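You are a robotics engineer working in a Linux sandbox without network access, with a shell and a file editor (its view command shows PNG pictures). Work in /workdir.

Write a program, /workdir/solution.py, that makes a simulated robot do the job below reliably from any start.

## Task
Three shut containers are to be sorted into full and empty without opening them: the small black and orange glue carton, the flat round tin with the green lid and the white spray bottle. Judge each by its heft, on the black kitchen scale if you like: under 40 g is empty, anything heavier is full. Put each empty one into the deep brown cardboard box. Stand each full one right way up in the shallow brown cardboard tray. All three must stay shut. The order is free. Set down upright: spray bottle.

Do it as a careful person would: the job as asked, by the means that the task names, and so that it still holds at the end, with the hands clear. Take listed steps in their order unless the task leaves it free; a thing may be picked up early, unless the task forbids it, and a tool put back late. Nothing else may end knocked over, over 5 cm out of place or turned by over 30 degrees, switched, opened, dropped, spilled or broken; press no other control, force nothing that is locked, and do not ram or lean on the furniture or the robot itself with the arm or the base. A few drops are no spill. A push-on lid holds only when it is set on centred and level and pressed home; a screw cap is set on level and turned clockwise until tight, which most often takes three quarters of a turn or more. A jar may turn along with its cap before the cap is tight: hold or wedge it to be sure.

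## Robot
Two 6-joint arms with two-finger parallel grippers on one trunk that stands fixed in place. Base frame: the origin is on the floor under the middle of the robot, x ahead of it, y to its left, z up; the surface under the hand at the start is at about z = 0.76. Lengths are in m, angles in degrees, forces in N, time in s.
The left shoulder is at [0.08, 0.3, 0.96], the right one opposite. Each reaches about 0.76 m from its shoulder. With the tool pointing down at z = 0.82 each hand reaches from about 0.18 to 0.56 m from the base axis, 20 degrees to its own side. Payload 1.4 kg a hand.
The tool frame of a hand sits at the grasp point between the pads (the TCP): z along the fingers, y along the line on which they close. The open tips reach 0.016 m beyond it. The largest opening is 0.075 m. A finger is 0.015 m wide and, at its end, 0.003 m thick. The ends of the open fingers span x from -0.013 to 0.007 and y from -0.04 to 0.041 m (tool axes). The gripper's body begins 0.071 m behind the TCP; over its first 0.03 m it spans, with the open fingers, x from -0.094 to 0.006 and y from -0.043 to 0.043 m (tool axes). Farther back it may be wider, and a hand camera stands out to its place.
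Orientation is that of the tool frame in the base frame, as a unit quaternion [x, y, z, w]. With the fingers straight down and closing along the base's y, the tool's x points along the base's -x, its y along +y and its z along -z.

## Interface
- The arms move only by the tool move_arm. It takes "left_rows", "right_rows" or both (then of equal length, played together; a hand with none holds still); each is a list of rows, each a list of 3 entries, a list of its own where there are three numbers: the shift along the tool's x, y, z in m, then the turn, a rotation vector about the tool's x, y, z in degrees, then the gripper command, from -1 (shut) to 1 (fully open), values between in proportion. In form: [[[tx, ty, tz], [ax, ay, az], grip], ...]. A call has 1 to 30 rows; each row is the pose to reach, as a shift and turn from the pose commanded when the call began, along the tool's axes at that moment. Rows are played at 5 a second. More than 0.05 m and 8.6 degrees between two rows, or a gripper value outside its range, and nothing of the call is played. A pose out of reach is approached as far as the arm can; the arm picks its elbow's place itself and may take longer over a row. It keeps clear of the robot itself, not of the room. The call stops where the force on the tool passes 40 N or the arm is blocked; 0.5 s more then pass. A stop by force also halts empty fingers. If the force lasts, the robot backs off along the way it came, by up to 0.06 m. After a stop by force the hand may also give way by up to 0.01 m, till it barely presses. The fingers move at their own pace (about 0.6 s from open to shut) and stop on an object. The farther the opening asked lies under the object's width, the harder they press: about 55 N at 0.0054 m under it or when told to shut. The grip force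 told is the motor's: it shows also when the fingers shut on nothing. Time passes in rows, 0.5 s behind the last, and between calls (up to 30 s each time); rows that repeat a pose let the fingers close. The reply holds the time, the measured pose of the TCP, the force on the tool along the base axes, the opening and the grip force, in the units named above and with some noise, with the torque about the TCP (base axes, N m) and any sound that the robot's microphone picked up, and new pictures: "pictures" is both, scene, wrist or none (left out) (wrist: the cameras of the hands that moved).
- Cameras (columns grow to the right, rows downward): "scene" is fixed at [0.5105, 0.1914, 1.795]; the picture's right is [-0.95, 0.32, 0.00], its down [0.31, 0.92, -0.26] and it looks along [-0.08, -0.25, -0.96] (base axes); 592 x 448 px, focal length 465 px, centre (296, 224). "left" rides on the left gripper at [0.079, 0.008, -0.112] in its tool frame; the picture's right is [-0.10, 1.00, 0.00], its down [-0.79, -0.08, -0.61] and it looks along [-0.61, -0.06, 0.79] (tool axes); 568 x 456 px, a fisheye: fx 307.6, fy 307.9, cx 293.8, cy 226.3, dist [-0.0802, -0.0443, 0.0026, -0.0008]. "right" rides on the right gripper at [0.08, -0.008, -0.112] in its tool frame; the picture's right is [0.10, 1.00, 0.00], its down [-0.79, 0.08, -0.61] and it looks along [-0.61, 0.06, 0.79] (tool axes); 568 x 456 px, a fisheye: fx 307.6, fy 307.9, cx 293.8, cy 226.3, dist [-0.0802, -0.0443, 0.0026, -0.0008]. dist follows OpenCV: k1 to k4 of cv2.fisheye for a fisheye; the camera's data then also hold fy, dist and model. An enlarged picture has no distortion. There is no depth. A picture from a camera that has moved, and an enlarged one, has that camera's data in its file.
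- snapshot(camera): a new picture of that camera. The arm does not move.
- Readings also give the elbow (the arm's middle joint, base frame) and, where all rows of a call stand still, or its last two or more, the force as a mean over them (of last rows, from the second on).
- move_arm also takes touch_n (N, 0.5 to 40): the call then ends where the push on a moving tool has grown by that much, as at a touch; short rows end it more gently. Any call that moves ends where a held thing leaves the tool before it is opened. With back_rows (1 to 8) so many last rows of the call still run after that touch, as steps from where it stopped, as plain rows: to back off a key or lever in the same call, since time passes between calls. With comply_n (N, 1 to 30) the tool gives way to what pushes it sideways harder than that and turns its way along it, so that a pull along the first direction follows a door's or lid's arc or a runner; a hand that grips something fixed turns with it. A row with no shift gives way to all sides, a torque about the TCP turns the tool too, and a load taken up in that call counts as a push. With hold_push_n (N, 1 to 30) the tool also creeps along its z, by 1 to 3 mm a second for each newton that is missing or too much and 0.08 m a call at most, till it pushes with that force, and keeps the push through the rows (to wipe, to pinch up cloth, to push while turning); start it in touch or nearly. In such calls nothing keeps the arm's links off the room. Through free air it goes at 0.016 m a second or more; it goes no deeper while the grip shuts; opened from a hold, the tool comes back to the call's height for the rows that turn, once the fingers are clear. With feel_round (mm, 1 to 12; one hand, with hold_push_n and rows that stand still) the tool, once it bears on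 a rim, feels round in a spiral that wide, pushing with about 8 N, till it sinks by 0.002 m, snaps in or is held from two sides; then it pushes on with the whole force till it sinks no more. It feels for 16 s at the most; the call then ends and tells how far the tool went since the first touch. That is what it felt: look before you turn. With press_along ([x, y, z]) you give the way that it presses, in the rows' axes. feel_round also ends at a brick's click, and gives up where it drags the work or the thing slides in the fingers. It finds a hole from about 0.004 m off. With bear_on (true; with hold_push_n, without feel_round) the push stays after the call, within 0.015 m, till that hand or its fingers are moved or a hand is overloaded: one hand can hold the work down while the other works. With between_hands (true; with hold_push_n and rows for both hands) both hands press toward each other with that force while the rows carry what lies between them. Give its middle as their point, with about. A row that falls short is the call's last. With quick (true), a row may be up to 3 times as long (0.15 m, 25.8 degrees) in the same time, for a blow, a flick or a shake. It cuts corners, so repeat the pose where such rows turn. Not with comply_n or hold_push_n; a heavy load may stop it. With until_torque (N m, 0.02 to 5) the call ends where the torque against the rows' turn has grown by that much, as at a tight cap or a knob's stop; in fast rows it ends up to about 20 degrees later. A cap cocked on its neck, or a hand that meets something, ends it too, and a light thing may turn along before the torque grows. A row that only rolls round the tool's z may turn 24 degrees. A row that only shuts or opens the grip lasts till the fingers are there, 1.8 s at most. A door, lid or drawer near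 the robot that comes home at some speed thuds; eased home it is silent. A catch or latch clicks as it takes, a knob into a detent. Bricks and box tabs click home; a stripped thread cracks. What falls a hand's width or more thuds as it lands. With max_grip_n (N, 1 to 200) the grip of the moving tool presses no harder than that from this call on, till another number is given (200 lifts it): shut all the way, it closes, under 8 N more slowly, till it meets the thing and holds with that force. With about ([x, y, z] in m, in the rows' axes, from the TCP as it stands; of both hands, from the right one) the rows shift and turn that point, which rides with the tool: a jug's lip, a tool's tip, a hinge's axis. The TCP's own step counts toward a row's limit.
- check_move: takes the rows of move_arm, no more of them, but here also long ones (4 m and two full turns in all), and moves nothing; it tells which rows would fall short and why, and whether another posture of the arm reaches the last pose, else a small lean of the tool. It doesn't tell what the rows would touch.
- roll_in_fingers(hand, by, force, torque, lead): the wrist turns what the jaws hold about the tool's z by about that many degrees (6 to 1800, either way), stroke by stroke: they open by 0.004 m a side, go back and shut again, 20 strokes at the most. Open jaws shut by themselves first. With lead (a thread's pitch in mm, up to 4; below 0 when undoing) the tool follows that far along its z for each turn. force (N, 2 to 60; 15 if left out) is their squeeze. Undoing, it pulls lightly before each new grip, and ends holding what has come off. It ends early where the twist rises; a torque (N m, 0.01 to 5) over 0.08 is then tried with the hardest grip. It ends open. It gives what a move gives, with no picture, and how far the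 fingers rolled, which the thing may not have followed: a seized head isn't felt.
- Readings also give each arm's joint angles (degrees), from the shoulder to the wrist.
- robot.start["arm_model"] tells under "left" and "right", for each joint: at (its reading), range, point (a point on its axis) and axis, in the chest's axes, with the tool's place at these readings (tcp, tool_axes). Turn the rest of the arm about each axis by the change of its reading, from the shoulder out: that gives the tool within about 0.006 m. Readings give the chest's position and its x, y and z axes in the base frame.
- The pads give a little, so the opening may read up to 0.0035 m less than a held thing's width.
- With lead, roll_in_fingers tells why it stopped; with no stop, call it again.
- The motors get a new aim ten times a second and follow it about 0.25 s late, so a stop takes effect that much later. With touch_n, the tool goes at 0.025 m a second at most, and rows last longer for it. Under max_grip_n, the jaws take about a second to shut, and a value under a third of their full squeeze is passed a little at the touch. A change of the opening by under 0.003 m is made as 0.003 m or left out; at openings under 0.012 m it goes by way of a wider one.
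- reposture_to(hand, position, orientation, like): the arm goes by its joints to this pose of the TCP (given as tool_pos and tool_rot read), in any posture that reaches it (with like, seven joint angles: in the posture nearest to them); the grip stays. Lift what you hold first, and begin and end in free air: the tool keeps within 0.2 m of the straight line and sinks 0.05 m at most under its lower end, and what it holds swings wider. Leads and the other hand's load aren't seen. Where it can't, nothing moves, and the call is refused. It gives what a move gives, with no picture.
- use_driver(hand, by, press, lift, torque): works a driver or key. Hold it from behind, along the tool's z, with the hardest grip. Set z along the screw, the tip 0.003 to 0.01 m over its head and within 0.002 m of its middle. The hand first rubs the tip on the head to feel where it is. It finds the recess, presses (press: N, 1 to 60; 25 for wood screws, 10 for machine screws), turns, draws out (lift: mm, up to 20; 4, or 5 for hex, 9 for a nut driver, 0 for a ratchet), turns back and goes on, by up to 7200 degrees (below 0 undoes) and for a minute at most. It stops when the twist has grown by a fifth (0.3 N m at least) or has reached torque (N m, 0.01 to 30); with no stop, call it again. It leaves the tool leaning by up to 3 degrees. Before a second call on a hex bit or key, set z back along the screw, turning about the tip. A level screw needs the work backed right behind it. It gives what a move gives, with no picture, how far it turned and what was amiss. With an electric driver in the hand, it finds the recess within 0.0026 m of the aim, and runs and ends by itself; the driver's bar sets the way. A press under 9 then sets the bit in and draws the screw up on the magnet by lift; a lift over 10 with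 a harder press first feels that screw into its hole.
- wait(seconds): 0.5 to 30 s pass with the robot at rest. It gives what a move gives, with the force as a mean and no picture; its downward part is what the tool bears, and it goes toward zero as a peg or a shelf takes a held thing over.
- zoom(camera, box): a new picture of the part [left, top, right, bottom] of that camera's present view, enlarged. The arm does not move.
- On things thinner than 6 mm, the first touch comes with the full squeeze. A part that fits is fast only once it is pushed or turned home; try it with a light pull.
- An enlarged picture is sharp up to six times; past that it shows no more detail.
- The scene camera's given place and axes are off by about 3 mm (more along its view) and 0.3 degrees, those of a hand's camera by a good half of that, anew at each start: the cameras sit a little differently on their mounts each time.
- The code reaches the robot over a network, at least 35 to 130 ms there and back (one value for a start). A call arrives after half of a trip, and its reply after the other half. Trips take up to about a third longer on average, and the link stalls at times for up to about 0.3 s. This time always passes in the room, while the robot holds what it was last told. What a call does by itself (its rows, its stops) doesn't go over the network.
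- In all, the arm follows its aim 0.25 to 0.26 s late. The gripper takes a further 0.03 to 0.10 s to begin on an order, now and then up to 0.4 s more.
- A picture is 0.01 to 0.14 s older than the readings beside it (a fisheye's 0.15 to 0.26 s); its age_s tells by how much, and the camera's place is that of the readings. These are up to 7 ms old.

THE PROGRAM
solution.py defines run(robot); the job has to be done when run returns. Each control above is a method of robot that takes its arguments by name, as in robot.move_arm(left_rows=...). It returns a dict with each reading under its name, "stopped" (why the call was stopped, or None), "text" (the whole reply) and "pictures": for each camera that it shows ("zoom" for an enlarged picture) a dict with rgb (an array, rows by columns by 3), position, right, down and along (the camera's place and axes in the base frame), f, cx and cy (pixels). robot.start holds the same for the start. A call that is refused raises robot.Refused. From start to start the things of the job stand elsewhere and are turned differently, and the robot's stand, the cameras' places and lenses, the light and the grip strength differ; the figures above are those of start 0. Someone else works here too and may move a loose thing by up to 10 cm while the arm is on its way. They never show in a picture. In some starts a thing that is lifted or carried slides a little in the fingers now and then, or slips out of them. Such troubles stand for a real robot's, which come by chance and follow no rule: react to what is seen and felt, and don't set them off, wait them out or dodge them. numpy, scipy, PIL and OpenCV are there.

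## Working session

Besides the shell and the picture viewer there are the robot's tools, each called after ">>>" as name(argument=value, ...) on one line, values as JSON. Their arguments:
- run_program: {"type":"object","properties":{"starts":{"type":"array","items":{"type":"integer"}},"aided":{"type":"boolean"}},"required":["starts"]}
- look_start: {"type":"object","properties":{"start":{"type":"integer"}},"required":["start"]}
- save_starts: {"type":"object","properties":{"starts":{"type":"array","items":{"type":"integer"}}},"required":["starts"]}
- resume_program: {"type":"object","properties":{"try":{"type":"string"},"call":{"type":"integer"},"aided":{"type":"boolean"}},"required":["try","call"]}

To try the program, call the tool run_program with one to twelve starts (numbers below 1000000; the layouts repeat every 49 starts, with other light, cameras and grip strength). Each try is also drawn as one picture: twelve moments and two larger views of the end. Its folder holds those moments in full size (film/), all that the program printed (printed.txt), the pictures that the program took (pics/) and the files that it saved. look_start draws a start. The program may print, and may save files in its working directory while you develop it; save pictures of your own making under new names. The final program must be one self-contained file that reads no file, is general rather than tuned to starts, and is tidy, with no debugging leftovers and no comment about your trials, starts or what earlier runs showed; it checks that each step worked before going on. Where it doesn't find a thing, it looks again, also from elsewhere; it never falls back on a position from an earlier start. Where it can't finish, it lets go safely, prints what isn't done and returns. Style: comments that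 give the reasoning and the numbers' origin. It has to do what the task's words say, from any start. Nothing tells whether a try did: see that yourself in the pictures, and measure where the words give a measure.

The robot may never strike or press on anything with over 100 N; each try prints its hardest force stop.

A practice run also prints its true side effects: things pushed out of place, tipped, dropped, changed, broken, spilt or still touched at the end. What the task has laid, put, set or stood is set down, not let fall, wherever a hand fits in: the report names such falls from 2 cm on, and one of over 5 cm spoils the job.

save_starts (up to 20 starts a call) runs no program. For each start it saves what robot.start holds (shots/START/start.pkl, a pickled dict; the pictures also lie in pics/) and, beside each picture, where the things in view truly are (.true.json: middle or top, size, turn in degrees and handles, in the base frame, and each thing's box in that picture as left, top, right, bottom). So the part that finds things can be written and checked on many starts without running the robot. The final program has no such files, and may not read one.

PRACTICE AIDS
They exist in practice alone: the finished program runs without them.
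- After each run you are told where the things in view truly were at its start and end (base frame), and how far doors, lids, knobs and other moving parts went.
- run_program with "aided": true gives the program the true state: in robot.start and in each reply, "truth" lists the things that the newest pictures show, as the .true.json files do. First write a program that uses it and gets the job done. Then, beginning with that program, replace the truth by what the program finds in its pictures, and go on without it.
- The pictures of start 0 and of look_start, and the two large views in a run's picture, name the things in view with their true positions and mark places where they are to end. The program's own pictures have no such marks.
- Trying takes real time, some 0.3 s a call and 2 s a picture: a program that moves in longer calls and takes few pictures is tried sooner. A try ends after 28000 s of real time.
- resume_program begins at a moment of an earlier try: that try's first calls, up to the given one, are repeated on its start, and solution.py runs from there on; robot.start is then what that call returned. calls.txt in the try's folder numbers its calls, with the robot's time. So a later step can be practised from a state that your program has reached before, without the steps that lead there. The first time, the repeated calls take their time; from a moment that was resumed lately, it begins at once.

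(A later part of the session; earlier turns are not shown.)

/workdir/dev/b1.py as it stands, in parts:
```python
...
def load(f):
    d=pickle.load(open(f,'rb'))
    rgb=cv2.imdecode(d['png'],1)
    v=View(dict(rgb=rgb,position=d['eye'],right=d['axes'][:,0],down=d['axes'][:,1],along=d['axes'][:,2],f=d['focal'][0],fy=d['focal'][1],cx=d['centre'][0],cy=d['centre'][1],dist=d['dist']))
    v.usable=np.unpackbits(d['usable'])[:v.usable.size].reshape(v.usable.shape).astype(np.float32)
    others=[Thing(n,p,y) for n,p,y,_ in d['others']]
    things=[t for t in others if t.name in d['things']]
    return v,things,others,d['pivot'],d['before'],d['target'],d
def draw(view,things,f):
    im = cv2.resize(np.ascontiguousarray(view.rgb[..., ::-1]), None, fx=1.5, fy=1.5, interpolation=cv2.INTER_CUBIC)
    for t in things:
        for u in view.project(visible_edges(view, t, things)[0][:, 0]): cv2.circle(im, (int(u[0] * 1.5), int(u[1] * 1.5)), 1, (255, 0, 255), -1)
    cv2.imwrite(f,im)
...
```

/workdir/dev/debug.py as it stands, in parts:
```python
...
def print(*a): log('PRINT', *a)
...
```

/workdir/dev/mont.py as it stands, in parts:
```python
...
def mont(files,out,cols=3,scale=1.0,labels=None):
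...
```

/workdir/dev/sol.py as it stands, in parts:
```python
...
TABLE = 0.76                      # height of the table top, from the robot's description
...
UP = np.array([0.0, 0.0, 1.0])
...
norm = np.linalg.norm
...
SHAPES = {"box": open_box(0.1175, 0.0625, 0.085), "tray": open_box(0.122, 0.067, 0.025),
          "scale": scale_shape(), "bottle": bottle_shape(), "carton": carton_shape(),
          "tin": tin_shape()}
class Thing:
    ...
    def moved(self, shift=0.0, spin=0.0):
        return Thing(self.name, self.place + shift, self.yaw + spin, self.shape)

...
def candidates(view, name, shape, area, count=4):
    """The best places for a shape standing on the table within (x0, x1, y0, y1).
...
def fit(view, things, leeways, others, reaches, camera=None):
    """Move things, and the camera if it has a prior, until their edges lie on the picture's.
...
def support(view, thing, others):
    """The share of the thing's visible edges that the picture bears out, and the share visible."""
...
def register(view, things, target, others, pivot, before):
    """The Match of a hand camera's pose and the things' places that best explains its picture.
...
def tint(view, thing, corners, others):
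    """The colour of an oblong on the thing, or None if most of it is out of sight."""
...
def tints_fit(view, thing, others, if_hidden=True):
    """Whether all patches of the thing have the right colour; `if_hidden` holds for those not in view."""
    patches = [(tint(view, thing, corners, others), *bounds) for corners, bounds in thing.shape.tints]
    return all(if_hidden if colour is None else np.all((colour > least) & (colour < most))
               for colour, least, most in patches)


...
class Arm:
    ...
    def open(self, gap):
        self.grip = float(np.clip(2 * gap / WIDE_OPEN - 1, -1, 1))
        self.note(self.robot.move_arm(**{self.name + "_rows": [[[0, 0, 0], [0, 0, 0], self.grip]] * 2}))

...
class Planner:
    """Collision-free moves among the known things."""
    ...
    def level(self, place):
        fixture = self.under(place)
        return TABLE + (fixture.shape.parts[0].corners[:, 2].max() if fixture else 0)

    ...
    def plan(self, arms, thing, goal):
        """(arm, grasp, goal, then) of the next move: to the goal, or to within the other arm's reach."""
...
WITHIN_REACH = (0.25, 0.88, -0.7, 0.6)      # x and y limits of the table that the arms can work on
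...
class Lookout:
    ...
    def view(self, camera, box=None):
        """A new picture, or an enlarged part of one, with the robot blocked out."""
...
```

```bash
cd /workdir; grep -v creep runs/040_start145/log.txt | cut -c1-210 | grep -n "keep moving" ; grep -v creep runs/040_start145/log.txt | cut -c1-210 | sed -n '62,125p'
```

```text
88:[ 94 186.6 c 63] PRINT Trying again: the things keep moving.
[ 76 158.8 c 51]    go right [ 481.3 -464.4  834.   -30.4   10. ] miss [-0.7 -0.8  1.1 -0.1 -0.1] load 0.0 heft -0.2 gap 75.0
[ 77 160.9 c 51]    go right [ 481.3 -464.4  804.   -30.4   10. ] miss [-0.7 -0.1 -0.3 -0.1  0. ] load 0.0 heft 0.2 gap 75.0
[ 78 165.1 c 51]    shut gap 33.2 [ 479.4 -463.7  800.2  -30.4   10. ]
[ 79 166.8 c 51]    go right [ 479.4 -463.7  812.2  -30.4   10. ] miss [-1.8  0.6 -1.9 -0.1 -0.4] load 0.0 heft 0.8 gap 33.2
[ 79 166.8 c 51] DELIVER box [ 459.6 -206.   786.2   19.1   10. ] height 108 care 1 bottle
[ 81 171.6 c 51] survey tray:0.91/1.00 box:0.65/0.76 scale:0.63/0.06 bottle:0.79/1.00 carton:0.59/0.43 tin:1.00/1.00
[ 81 171.6 c 51]       carton[ 462.8 -204.9  872. ]@-161
[ 82 171.6 c 54] look right box dpose [-0.2 -1.2  2.1 -0.3 -0.2] dthing [14.2  6.1] tray:0.78/0.92 box:0.93/0.53 scale:0.62/0.33 bottle:0.65/0.40 carton:0.43/0.58 tin:0.53/0.53 box[ 478.  -198.5  760. ]@19
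[ 82 171.6 c 54] DELIVER box [ 473.8 -200.   786.2   19.2   10. ] height 52 care 1 bottle
[ 86 176.8 c 54]    sightings scene box [(1.55, [464.0, -204.0])]
[ 86 176.8 c 55] survey tray:0.91/1.00 box:0.59/0.65 scale:0.61/0.19 bottle:0.78/1.00 carton:0.96/0.42 tin:1.00/1.00
[ 86 176.8 c 55]       box[ 464.2 -204.1  760. ]@19
[ 86 176.8 c 55]       carton[ 477.7 -199.4  816.2]@-161
[ 87 176.8 c 57] look right box dpose [ 0.9  1.3  0.1 -0.1 -0.1] dthing [-7.5  0.1] tray:0.86/0.66 box:1.00/0.42 scale:0.55/0.22 bottle:0.61/0.37 carton:0.58/0.52 tin:0.48/0.33 box[ 456.7 -204.1  760. ]@19
[ 87 176.8 c 57] DELIVER box [ 452.5 -205.5  786.2   19.2   10. ] height 52 care 1 bottle
[ 90 181.7 c 58]    sightings scene box [(1.57, [464.0, -204.0])]
[ 90 181.7 c 58]    sightings scene bottle []
[ 90 181.7 c 58] survey tray:0.91/1.00 box:0.63/0.66 scale:0.62/0.19 bottle:0.77/1.00 carton:0.78/0.41 tin:1.00/1.00
[ 90 181.7 c 58]       box[ 463.7 -204.3  760. ]@19
[ 90 181.7 c 58]       carton[ 456.3 -204.9  813.7]@-161
[ 91 181.7 c 61] look right box dpose [ 0.3  1.9 -0.7  0.  -0.1] dthing [3.2 4. ] tray:0.86/0.76 box:0.97/0.45 scale:0.55/0.26 bottle:0.69/0.13 carton:0.69/0.53 tin:0.68/0.23 box[ 466.9 -200.3  760. ]@19
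[ 91 181.7 c 61] DELIVER box [ 462.6 -201.8  786.2   19.1   10. ] height 52 care 1 bottle
[ 93 186.6 c 61] survey tray:0.90/1.00 box:0.83/0.67 scale:0.72/0.18 bottle:0.78/1.00 carton:0.67/0.41 tin:1.00/1.00
[ 93 186.6 c 61]       box[ 466.9 -200.3  760. ]@19
[ 93 186.6 c 61]       carton[ 465.  -201.   815.5]@-161
[ 94 186.6 c 63] look right box dpose [ 0.5  0.5  0.3  0.  -0.1] dthing [-15.5  -4.4] tray:0.86/0.73 box:0.99/0.41 scale:0.33/0.25 bottle:0.63/0.22 carton:0.63/0.51 tin:0.66/0.28 box[ 451.4 -204.7  760. ]@19
[ 94 186.6 c 63] PRINT Trying again: the things keep moving.
[ 94 186.6 c 63] DELIVER box [ 447.1 -206.2  786.2   19.3   10. ] height 52 care 1 bottle
[ 98 191.0 c 64]    sightings scene box [(1.56, [465.0, -204.0])]
[ 98 191.0 c 64]    sightings scene bottle []
[ 98 191.0 c 64] survey tray:0.94/1.00 box:0.66/0.69 scale:0.68/0.20 bottle:0.77/1.00 carton:0.88/0.41 tin:1.00/1.00
[ 98 191.0 c 64]       box[ 465.1 -203.7  760. ]@19
[ 98 191.0 c 64]       carton[ 450.9 -205.   813.8]@-161
[ 99 191.0 c 66] look right box dpose [-0.2  0.7 -0.3  0.2 -0.1] dthing [1.1 3. ] tray:0.77/0.79 box:0.95/0.48 scale:0.45/0.27 bottle:0.72/0.13 carton:0.71/0.51 tin:0.54/0.12 box[ 466.3 -200.6  760. ]@19
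[ 99 191.0 c 66] DELIVER box [ 462.  -202.1  786.2   19.2   10. ] height 52 care 1 bottle
[101 195.6 c 67]    sightings scene bottle []
[101 195.6 c 67] survey tray:0.92/1.00 box:0.90/0.67 scale:0.69/0.18 bottle:0.76/1.00 carton:0.60/0.42 tin:1.00/1.00
[101 195.6 c 67]       box[ 466.3 -200.6  760. ]@19
[101 195.6 c 67]       carton[ 465.  -200.9  816.5]@-161
[102 195.6 c 69] look right box dpose [-0.   0.3  0.8 -0.1  0.1] dthing [10.3  5.4] tray:0.90/0.71 box:0.97/0.46 scale:0.37/0.25 bottle:0.63/0.24 carton:0.62/0.52 tin:0.54/0.28 box[ 476.5 -195.3  760. ]@19
[102 195.6 c 69] DELIVER box [ 472.3 -196.8  786.2   19.4   10. ] height 52 care 1 bottle
[106 200.0 c 70]    sightings scene box [(1.53, [465.0, -204.0])]
[106 200.0 c 70] survey tray:0.94/1.00 box:0.58/0.64 scale:0.66/0.19 bottle:0.78/1.00 carton:0.58/0.42 tin:1.00/1.00
[106 200.0 c 70]       box[ 464.9 -204.   760. ]@19
[106 200.0 c 70]       carton[ 476.7 -195.4  816.2]@-161
[107 200.0 c 73] look right box dpose [ 0.6 -0.7 -0.2 -0.1 -0.1] dthing [0.4 5.2] tray:0.78/0.69 box:0.98/0.41 scale:0.48/0.21 bottle:0.55/0.33 carton:0.51/0.58 tin:0.37/0.30 box[ 465.3 -198.8  760. ]@19
[107 200.0 c 73] DELIVER box [ 461.1 -200.3  786.2   19.4   10. ] height 52 care 1 bottle
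[109 204.9 c 73]    sightings scene bottle []
[109 204.9 c 73] survey tray:0.90/1.00 box:0.76/0.67 scale:0.67/0.19 bottle:0.77/1.00 carton:0.63/0.42 tin:1.00/1.00
[109 204.9 c 73]       box[ 465.3 -198.8  760. ]@19
[109 204.9 c 73]       carton[ 465.  -199.7  814.3]@-161
[110 204.9 c 76] look right box dpose [ 0.7 -0.9 -2.9  0.1  0.2] dthing [-4.8 -2.6] tray:0.82/0.73 box:1.00/0.40 scale:0.84/0.23 bottle:0.64/0.19 carton:0.64/0.52 tin:0.42/0.25 box[ 460.5 -201.4  760. ]@19
[110 204.9 c 76] SETDOWN [ 456.2 -202.8  786.2   19.2   10. ] at [ 461.5 -202.1  833.6   19.4   10. ]
[112 210.7 c 76]    go right [ 456.2 -202.8  833.6   19.2   10. ] miss [ 0.9  0.1  1.7 -0.  -0. ] load 0.0 heft -0.2 gap 33.2
[113 213.3 c 76]    go right [ 456.2 -202.8  798.2   19.2   10. ] miss [ 0.2 -0.7 -0.3 -0.  -0. ] load 0.0 heft 0.1 gap 33.2
[114 215.2 c 76]    go right [ 456.2 -202.8  781.2   19.2   10. ] miss [ 0.1 -0.2  2.1 -0.   0.3] load 0.0 heft -0.6 gap 33.2
[114 215.2 c 76] LOWERED -2.9
[117 220.1 c 76]    go right [ 456.6 -203.3  843.8   19.2   10.3] miss [-1.1 -0.8 -1.1 -0.1 -0.2] load 0.0 heft 0.5 gap 46.2
[118 220.1 c 79] look right carton dpose [-0.4  0.8  1.6 -0.  -0.3] dthing [-1.3  1.8] tray:0.86/0.79 box:0.97/0.45 scale:0.30/0.27 bottle:0.47/0.22 carton:0.98/1.00 carton[ 459.5 -199.8  764. ]@-161
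[123 232.7 c 80]    sightings scene scale []
[124 232.7 c 80]    sightings scene carton [(1.89, [459.0, -204.0])]
[124 232.7 c 80] survey tray:0.91/1.00 box:0.65/1.00 scale:0.75/1.00 bottle:0.78/1.00 carton:0.92/1.00 tin:1.00/1.00
[124 232.7 c 80]       box[ 460.5 -201.4  760. ]@19
[124 232.7 c 80]       carton[ 459.4 -203.7  764. ]@-161
```

```bash
cd /workdir/dev; export OMP_NUM_THREADS=1 OPENBLAS_NUM_THREADS=1; ls ../runs/03[4-9]*/L*.pkl ../runs/040*/L*.pkl | wc -l
cat > s2.py <<'EOF'
from b1 import *
# support and colours of the carton/tin when it was the look's target
files=[f for f in sorted(glob.glob('../runs/03[5-9]_*/L*.pkl')+glob.glob('../runs/040_*/L*.pkl'))]
files=files[int(sys.argv[1])::2]; out=[]; t0=time.time()
for f in files:
    d=pickle.load(open(f,'rb'))
    if d['target']!='carton': continue
    v,things,others,pivot,before,target,d=load(f)
    m=register(v,things,target,others,pivot,before)
    t=next((t for t in m.things if t.name==target),None)
    if t is None: continue
    b,s=support(m.view,t,others)
    out.append((f,t.place[2],b,s,tints_fit(m.view,t,others),tints_fit(m.view,t,others,False),norm(t.place-m.view.eye)))
    pickle.dump(out,open(f'/tmp/s2_{sys.argv[1]}.pkl','wb'))
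print(len(out),time.time()-t0)
EOF
(timeout 560 python3 s2.py 0 & timeout 560 python3 s2.py 1; wait)
python3 - <<'EOF'
import pickle,numpy as np
o=pickle.load(open('/tmp/s2_0.pkl','rb'))+pickle.load(open('/tmp/s2_1.pkl','rb'))
for nm,z in (('table',.76),('box',.764),('scale',.778)):
    r=[x for x in o if abs(x[1]-z)<.001]; b=np.array([x[2] for x in r])
    print(nm,len(r),np.percentile(b,[0,2,5,10,25,50]).round(2),'tints wrong',sum(not x[4] for x in r),'hidden',sum(x[4] and not x[5] for x in r))
for x in sorted(o,key=lambda x:x[2]):
    if x[2]<.62 or not x[4]: print(x[0][8:],'z %.3f borne %.2f share %.2f'%x[1:4],x[4:6],'d %.2f'%x[6])
EOF
```

```text
1926
168 310.4365985393524
173 331.28511023521423
table 114 [0.36 0.46 0.52 0.73 0.92 0.96] tints wrong 52 hidden 0
box 42 [0.48 0.67 0.79 0.89 0.95 0.99] tints wrong 9 hidden 1
scale 185 [0.44 0.54 0.66 0.71 0.79 0.89] tints wrong 27 hidden 10
039_start116/L053.pkl z 0.760 borne 0.36 share 0.25 (False, False) d 0.33
039_start121/L139.pkl z 0.778 borne 0.44 share 1.00 (False, False) d 0.31
039_start121/L069.pkl z 0.760 borne 0.45 share 0.75 (False, False) d 0.30
039_start116/L270.pkl z 0.760 borne 0.45 share 0.36 (False, False) d 0.33
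039_start134/L057.pkl z 0.760 borne 0.48 share 1.00 (False, False) d 0.33
039_start116/L072.pkl z 0.764 borne 0.48 share 0.52 (True, False) d 0.32
039_start134/L049.pkl z 0.760 borne 0.49 share 1.00 (False, False) d 0.33
039_start121/L149.pkl z 0.778 borne 0.50 share 1.00 (False, False) d 0.31
039_start124/L072.pkl z 0.760 borne 0.50 share 0.99 (False, False) d 0.18
039_start116/L131.pkl z 0.778 borne 0.51 share 1.00 (False, False) d 0.21
040_start147/L074.pkl z 0.778 borne 0.52 share 1.00 (False, False) d 0.19
039_start116/L110.pkl z 0.760 borne 0.53 share 1.00 (False, False) d 0.22
039_start116/L051.pkl z 0.760 borne 0.54 share 0.37 (False, False) d 0.32
040_start152/L064.pkl z 0.778 borne 0.55 share 0.61 (True, True) d 0.29
039_start116/L100.pkl z 0.760 borne 0.55 share 1.00 (False, False) d 0.19
039_start121/L147.pkl z 0.778 borne 0.58 share 1.00 (False, False) d 0.32
039_start116/L113.pkl z 0.760 borne 0.59 share 0.95 (False, False) d 0.19
039_start121/L137.pkl z 0.778 borne 0.62 share 1.00 (False, False) d 0.31
040_start148/L178.pkl z 0.778 borne 0.62 share 1.00 (True, True) d 0.32
039_start116/L268.pkl z 0.760 borne 0.68 share 0.36 (False, False) d 0.32
039_start121/L173.pkl z 0.764 borne 0.71 share 1.00 (False, False) d 0.20
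036_start124/L081.pkl z 0.778 borne 0.72 share 1.00 (False, False) d 0.17
040_start148/L185.pkl z 0.778 borne 0.76 share 1.00 (False, False) d 0.18
039_start124/L069.pkl z 0.760 borne 0.78 share 1.00 (False, False) d 0.19
040_start148/L199.pkl z 0.764 borne 0.79 share 1.00 (False, False) d 0.21
040_start148/L060.pkl z 0.778 borne 0.79 share 1.00 (False, False) d 0.20
040_start144/L076.pkl z 0.778 borne 0.88 share 1.00 (False, False) d 0.18
040_start148/L044.pkl z 0.760 borne 0.88 share 1.00 (False, False) d 0.18
035_start119/L078.pkl z 0.778 borne 0.89 share 1.00 (False, False) d 0.18
035_start119/L047.pkl z 0.760 borne 0.90 share 1.00 (False, False) d 0.19
036_start122/L075.pkl z 0.778 borne 0.90 share 1.00 (False, False) d 0.18
040_start148/L040.pkl z 0.760 borne 0.91 share 1.00 (False, False) d 0.20
039_start116/L151.pkl z 0.778 borne 0.91 share 1.00 (False, False) d 0.18
038_start134/L079.pkl z 0.778 borne 0.91 share 1.00 (False, False) d 0.18
040_start144/L047.pkl z 0.760 borne 0.91 share 1.00 (False, False) d 0.18
035_start98/L044.pkl z 0.760 borne 0.92 share 1.00 (False, False) d 0.22
039_start124/L136.pkl z 0.778 borne 0.92 share 1.00 (False, False) d 0.18
040_start153/L056.pkl z 0.760 borne 0.92 share 1.00 (False, False) d 0.20
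040_start153/L059.pkl z 0.760 borne 0.92 share 1.00 (False, False) d 0.18
040_start151/L088.pkl z 0.764 borne 0.92 share 0.93 (False, False) d 0.20
039_start134/L128.pkl z 0.778 borne 0.92 share 1.00 (False, False) d 0.18
036_start120/L072.pkl z 0.778 borne 0.92 share 1.00 (False, False) d 0.19
036_start128/L045.pkl z 0.760 borne 0.92 share 1.00 (False, False) d 0.18
035_start112/L055.pkl z 0.760 borne 0.93 share 1.00 (False, False) d 0.17
035_start110/L079.pkl z 0.778 borne 0.93 share 1.00 (False, False) d 0.18
036_start130/L078.pkl z 0.778 borne 0.93 share 1.00 (False, False) d 0.18
039_start128/L106.pkl z 0.778 borne 0.93 share 1.00 (False, False) d 0.18
039_start128/L075.pkl z 0.760 borne 0.93 share 1.00 (False, False) d 0.18
040_start145/L075.pkl z 0.778 borne 0.93 share 1.00 (False, False) d 0.18
035_start99/L050.pkl z 0.760 borne 0.94 share 1.00 (False, False) d 0.22
035_start98/L095.pkl z 0.764 borne 0.94 share 0.88 (False, False) d 0.20
040_start151/L040.pkl z 0.760 borne 0.94 share 1.00 (False, False) d 0.22
040_start144/L044.pkl z 0.760 borne 0.94 share 1.00 (False, False) d 0.20
035_start112/L052.pkl z 0.760 borne 0.94 share 1.00 (False, False) d 0.19
036_start128/L074.pkl z 0.778 borne 0.94 share 1.00 (False, False) d 0.18
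040_start155/L045.pkl z 0.760 borne 0.95 share 1.00 (False, False) d 0.21
036_start131/L042.pkl z 0.760 borne 0.95 share 1.00 (False, False) d 0.18
036_start125/L084.pkl z 0.778 borne 0.95 share 1.00 (False, False) d 0.18
036_start124/L106.pkl z 0.764 borne 0.95 share 1.00 (False, False) d 0.21
039_start116/L097.pkl z 0.760 borne 0.95 share 1.00 (False, False) d 0.21
035_start116/L079.pkl z 0.778 borne 0.95 share 1.00 (False, False) d 0.22
036_start125/L045.pkl z 0.760 borne 0.96 share 1.00 (False, False) d 0.18
036_start124/L092.pkl z 0.778 borne 0.96 share 1.00 (False, False) d 0.18
040_start151/L043.pkl z 0.760 borne 0.96 share 1.00 (False, False) d 0.18
035_start118/L078.pkl z 0.778 borne 0.97 share 1.00 (False, False) d 0.18
040_start150/L089.pkl z 0.764 borne 0.97 share 1.00 (False, False) d 0.20
040_start155/L048.pkl z 0.760 borne 0.97 share 1.00 (False, False) d 0.19
040_start150/L042.pkl z 0.760 borne 0.97 share 1.00 (False, False) d 0.21
036_start120/L043.pkl z 0.760 borne 0.97 share 1.00 (False, False) d 0.19
036_start122/L046.pkl z 0.760 borne 0.98 share 1.00 (False, False) d 0.18
035_start116/L082.pkl z 0.778 borne 0.98 share 1.00 (False, False) d 0.19
035_start111/L069.pkl z 0.760 borne 0.98 share 1.00 (False, False) d 0.19
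040_start145/L118.pkl z 0.764 borne 0.98 share 1.00 (False, False) d 0.20
035_start99/L107.pkl z 0.764 borne 0.98 share 1.00 (False, False) d 0.21
035_start98/L047.pkl z 0.760 borne 0.98 share 1.00 (False, False) d 0.19
040_start150/L045.pkl z 0.760 borne 0.99 share 1.00 (False, False) d 0.18
040_start149/L043.pkl z 0.760 borne 0.99 share 1.00 (False, False) d 0.20
040_start145/L043.pkl z 0.760 borne 0.99 share 1.00 (False, False) d 0.18
035_start118/L043.pkl z 0.760 borne 0.99 share 1.00 (False, False) d 0.20
036_start123/L046.pkl z 0.760 borne 1.00 share 1.00 (False, False) d 0.17
035_start111/L040.pkl z 0.760 borne 1.00 share 1.00 (False, False) d 0.20
035_start114/L040.pkl z 0.760 borne 1.00 share 1.00 (False, False) d 0.18
035_start116/L097.pkl z 0.764 borne 1.00 share 1.00 (False, False) d 0.21
038_start134/L050.pkl z 0.760 borne 1.00 share 1.00 (False, False) d 0.18
040_start147/L046.pkl z 0.760 borne 1.00 share 1.00 (False, False) d 0.19
040_start149/L046.pkl z 0.760 borne 1.00 share 1.00 (False, False) d 0.18
035_start111/L044.pkl z 0.760 borne 1.00 share 1.00 (False, False) d 0.18
035_start116/L043.pkl z 0.760 borne 1.00 share 1.00 (False, False) d 0.19
036_start129/L049.pkl z 0.760 borne 1.00 share 1.00 (False, False) d 0.18
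038_start134/L047.pkl z 0.760 borne 1.00 share 1.00 (False, False) d 0.20
039_start134/L098.pkl z 0.760 borne 1.00 share 1.00 (False, False) d 0.18
```

```bash
cd /workdir/dev; export OMP_NUM_THREADS=1 OPENBLAS_NUM_THREADS=1; sed -n 1,30p ../src/10_shapes.py
cat > s3.py <<'EOF'
from b1 import *
np.set_printoptions(precision=2)
ims=[]
for f in ['040_start147/L046','040_start149/L046','040_start148/L060','036_start124/L081','035_start116/L082','040_start147/L043','040_start147/L074','039_start121/L137','039_start116/L268','039_start124/L072']:
    v,things,others,pivot,before,target,d=load('../runs/'+f+'.pkl')
    m=register(v,things,target,others,pivot,before); t=next(t for t in m.things if t.name==target)
    print(f,[tint(m.view,t,c,others) for c,_ in t.shape.tints])
    draw(m.view,[t],'/tmp/s3_%s.jpg'%f.replace('/','_')); ims.append('/tmp/s3_%s.jpg'%f.replace('/','_'))
import os; os.system('python3 mont.py /tmp/s3.png 5 0.55 '+' '.join(ims))
EOF
python3 s3.py
```

```text
# ---------------------------------------------------------------------------------------------
# Shapes. Their sizes were measured on enlarged pictures of the things.
# ---------------------------------------------------------------------------------------------

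# How the colour changes on crossing an edge inwards, as (brightness, red over green, green over
# blue). Such steps survive changes of light far better than the colours themselves.
ANY_STEP = np.zeros(3)
GREENER = unit([0, -1, -0.2])
BLACKER = unit([-0.5, -1, -0.4])
WHITER = unit([1, -0.5, -0.4])
BRIGHTER = unit([1, 0, 0])
MORE_ORANGE = unit([1, 1, 1])
# Bounds on the same three numbers, wide enough for shade, glare and the cameras' colour casts.
BROWN = ([0, 0.15, 0.3], [9, 1, 1.1])
ORANGE = ([4, 0.22, 0.15], [9, 9, 9])
NOT_RED = ([0, -9, -9], [9, 0.12, 9])
WHITE = ([4.9, -0.25, -0.25], [9, 0.25, 0.3])
GREY = ([0, -0.3, -0.3], [5.1, 0.3, 0.35])
BARE_METAL = ([4.3, -0.1, -0.1], [9, 0.45, 0.55])


def oblong(x0, x1, y0, y1, z):
    return np.array([[x0, y0, z], [x1, y0, z], [x1, y1, z], [x0, y1, z]], float)


def block(x0, x1, y0, y1, z0, z1):
    return np.vstack([oblong(x0, x1, y0, y1, z0), oblong(x0, x1, y0, y1, z1)])


def ring(half_x, half_y, z, corner=None, count=24):
040_start147/L046 [array([4.  , 1.13, 1.08], dtype=float32), array([ 3.46, -0.15,  0.21], dtype=float32)]
040_start149/L046 [array([3.94, 1.18, 1.12], dtype=float32), array([ 3.48, -0.15,  0.27], dtype=float32)]
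040_start148/L060 [array([4.4 , 1.26, 1.84], dtype=float32), array([3.62, 0.17, 0.46], dtype=float32)]
036_start124/L081 [array([3.96, 1.18, 1.25], dtype=float32), array([3.92, 0.17, 0.16], dtype=float32)]
035_start116/L082 [array([3.77, 1.34, 1.2 ], dtype=float32), array([3.16, 0.14, 0.5 ], dtype=float32)]
040_start147/L043 [array([4.04, 1.21, 1.22], dtype=float32), array([ 3.44, -0.14,  0.24], dtype=float32)]
040_start147/L074 [array([ 3.33, -0.01, -0.04], dtype=float32), array([ 4.  , -0.07, -0.05], dtype=float32)]
039_start121/L137 [array([ 4.29, -0.06,  0.17], dtype=float32), array([3.64, 0.08, 0.09], dtype=float32)]
039_start116/L268 [array([3.42, 0.97, 1.22], dtype=float32), None]
039_start124/L072 [array([3.95, 0.75, 0.57], dtype=float32), array([3.85, 1.1 , 1.15], dtype=float32)]
```

View /tmp/s3.png

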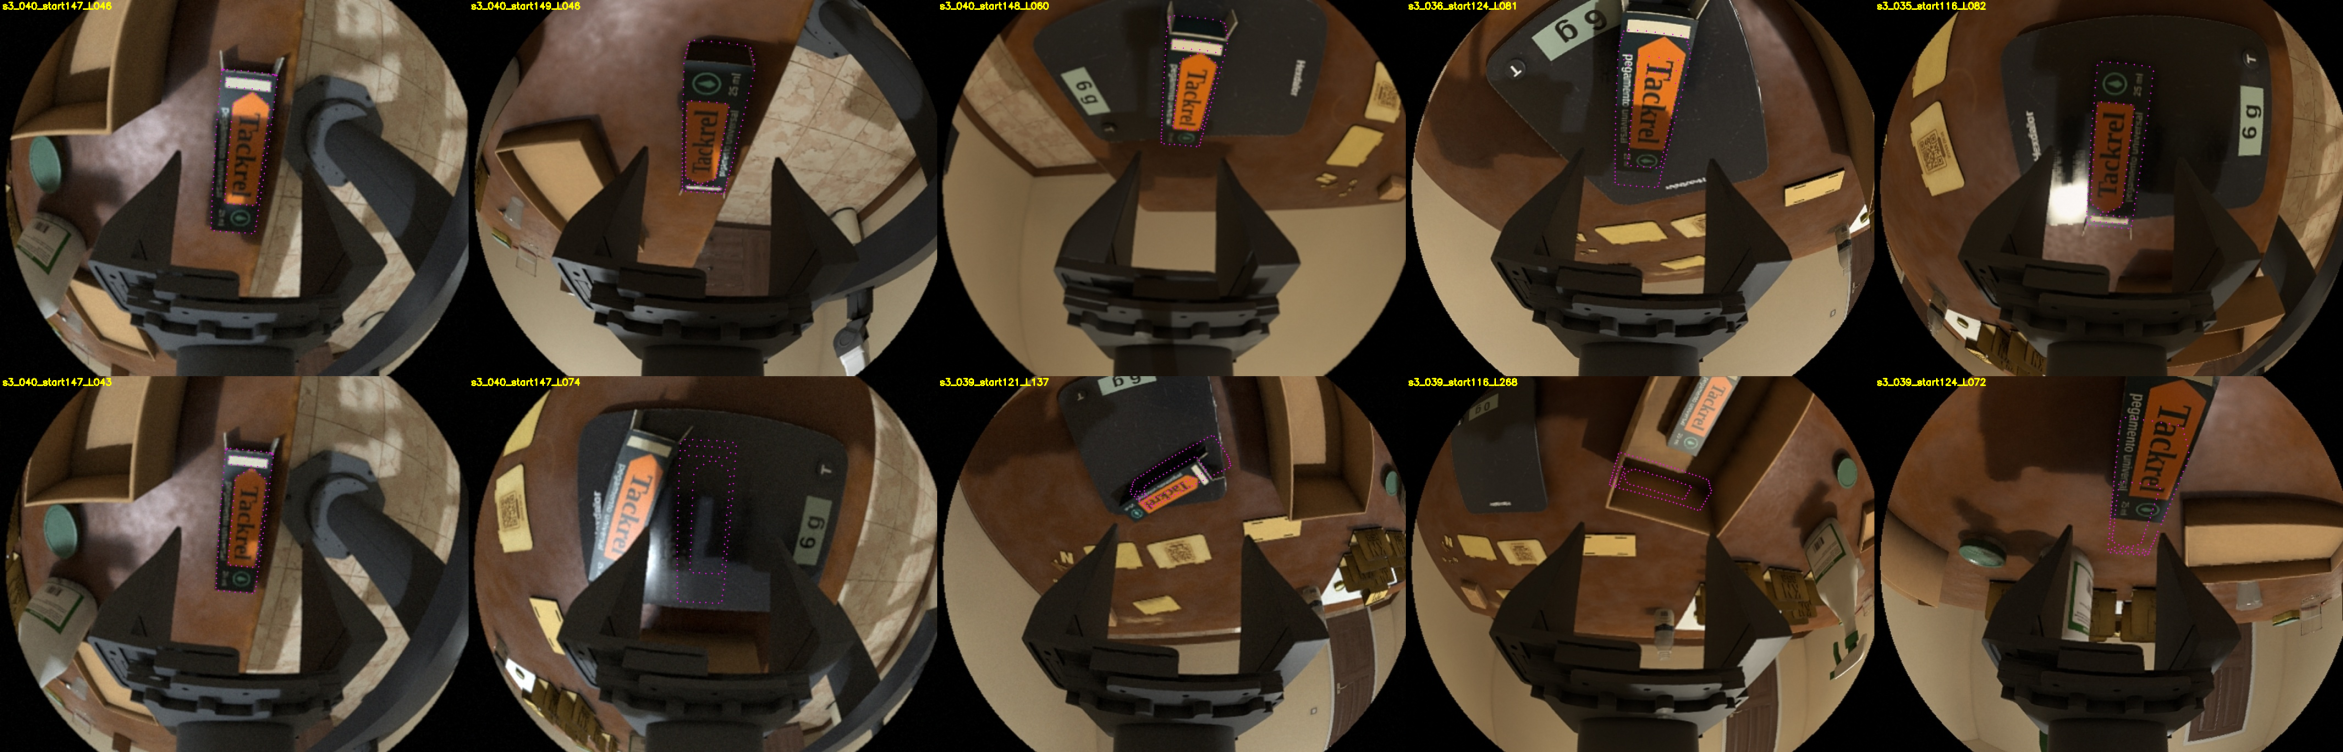

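```bash
cd /workdir/dev; export OMP_NUM_THREADS=1 OPENBLAS_NUM_THREADS=1
cat > s4.py <<'EOF'
from b1 import *
import os
# colours of the true carton, and of false candidates, in the far looks
runs=sorted(glob.glob('../runs/03[568]_*')+glob.glob('../runs/040_*'))[int(sys.argv[1])::2]; out=[]
for r in runs:
    for f in sorted(glob.glob(r+'/L*.pkl'))[:6]:
        v,things,others,pivot,before,target,d=load(f)
        m=register(v,things,target,others,pivot,before); v=m.view
        true=next((t for t in others if t.name=='carton'),None)
        t=next((t for t in m.things if t.name=='carton'),None)
        if t is not None:
            out.append((f,True,1,*support(v,t,others),[tint(v,t,c,others) for c,_ in t.shape.tints],t.place))
        rest=[o for o in others if o.name!='carton']; P=Planner({o.name:o for o in rest})
        if os.path.basename(f) in [os.path.basename(g) for g in sorted(glob.glob(r+'/L*.pkl'))[:6:2]]:
          for score,thing in candidates(v,'carton',SHAPES['carton'],WITHIN_REACH):
            sight = thing.place + thing.shape.plan[0, 0, 2] * UP - v.eye
            thing = thing.moved(sight / sight[2] * (P.level(thing.place) - TABLE))
            t=fit(v,[thing],[0.01],rest,(8,5,3,2))[0][0]
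            if true is not None and norm(t.place-true.place)>.04:
                out.append((f,False,score,*support(v,t,rest),[tint(v,t,c,rest) for c,_ in t.shape.tints],t.place))
        pickle.dump(out,open(f'/tmp/s4_{sys.argv[1]}.pkl','wb'))
print('done')
EOF
(timeout 570 python3 s4.py 0 & timeout 570 python3 s4.py 1; wait)
cat > s5.py <<'EOF'
import pickle,numpy as np
np.set_printoptions(precision=2,suppress=True,linewidth=200)
o=pickle.load(open('/tmp/s4_0.pkl','rb'))+pickle.load(open('/tmp/s4_1.pkl','rb'))
seen=lambda x: all(c is not None for c in x[5])
T=[x for x in o if x[1] and x[3]>.6 and x[4]>.4 and seen(x)]; F=[x for x in o if not x[1] and x[4]>.25 and seen(x) and x[2]>.45]
print(len(T),len(F))
C=np.array([np.r_[x[5][0],x[5][1]] for x in T]); print(np.percentile(C,[0,2,5,25,50,75,95,98,100],axis=0))
for x in sorted(F,key=lambda x:-x[3]):
    a,b=x[5]
    if a[0]>3.6 and a[1]>.22 and a[2]>.15 and b[1]<.3 and x[3]>.45: print(x[0][8:],'%.2f borne %.2f share %.2f'%x[2:5],a,b,x[6])
EOF
python3 s5.py
```

```text
done
done
163 114
[[ 3.81  0.1   0.18  3.26 -0.49 -0.06]
 [ 3.93  0.26  0.21  3.37 -0.41 -0.03]
 [ 4.07  0.3   0.25  3.7  -0.35 -0.  ]
 [ 4.65  0.67  0.56  4.17 -0.24  0.07]
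 [ 4.82  0.93  0.99  4.34 -0.14  0.11]
 [ 5.04  1.05  1.27  4.7  -0.06  0.16]
 [ 5.3   1.25  1.5   5.21  0.03  0.29]
 [ 5.38  1.29  1.55  5.31  0.08  0.4 ]
 [ 5.46  1.44  1.65  5.41  0.11  0.46]]
038_start133/L036.pkl 0.85 borne 0.84 share 0.78 [4.95 0.88 1.03] [ 4.5  -0.09  0.15] [ 0.36 -0.01  0.76]
038_start133/L030.pkl 0.89 borne 0.84 share 1.00 [4.76 0.97 1.25] [ 4.23 -0.21  0.13] [ 0.36 -0.01  0.76]
038_start133/L026.pkl 0.97 borne 0.81 share 1.00 [4.73 0.94 1.17] [3.83 0.02 0.31] [ 0.36 -0.01  0.76]
038_start133/L030.pkl 0.74 borne 0.52 share 1.00 [4.74 0.96 1.23] [4.75 0.26 0.32] [ 0.35 -0.02  0.76]
038_start133/L026.pkl 0.73 borne 0.50 share 1.00 [4.73 0.93 1.17] [4.53 0.28 0.33] [ 0.35 -0.02  0.76]
038_start133/L030.pkl 0.71 borne 0.47 share 1.00 [4.64 0.9  1.11] [3.28 0.02 0.13] [0.37 0.02 0.76]
```

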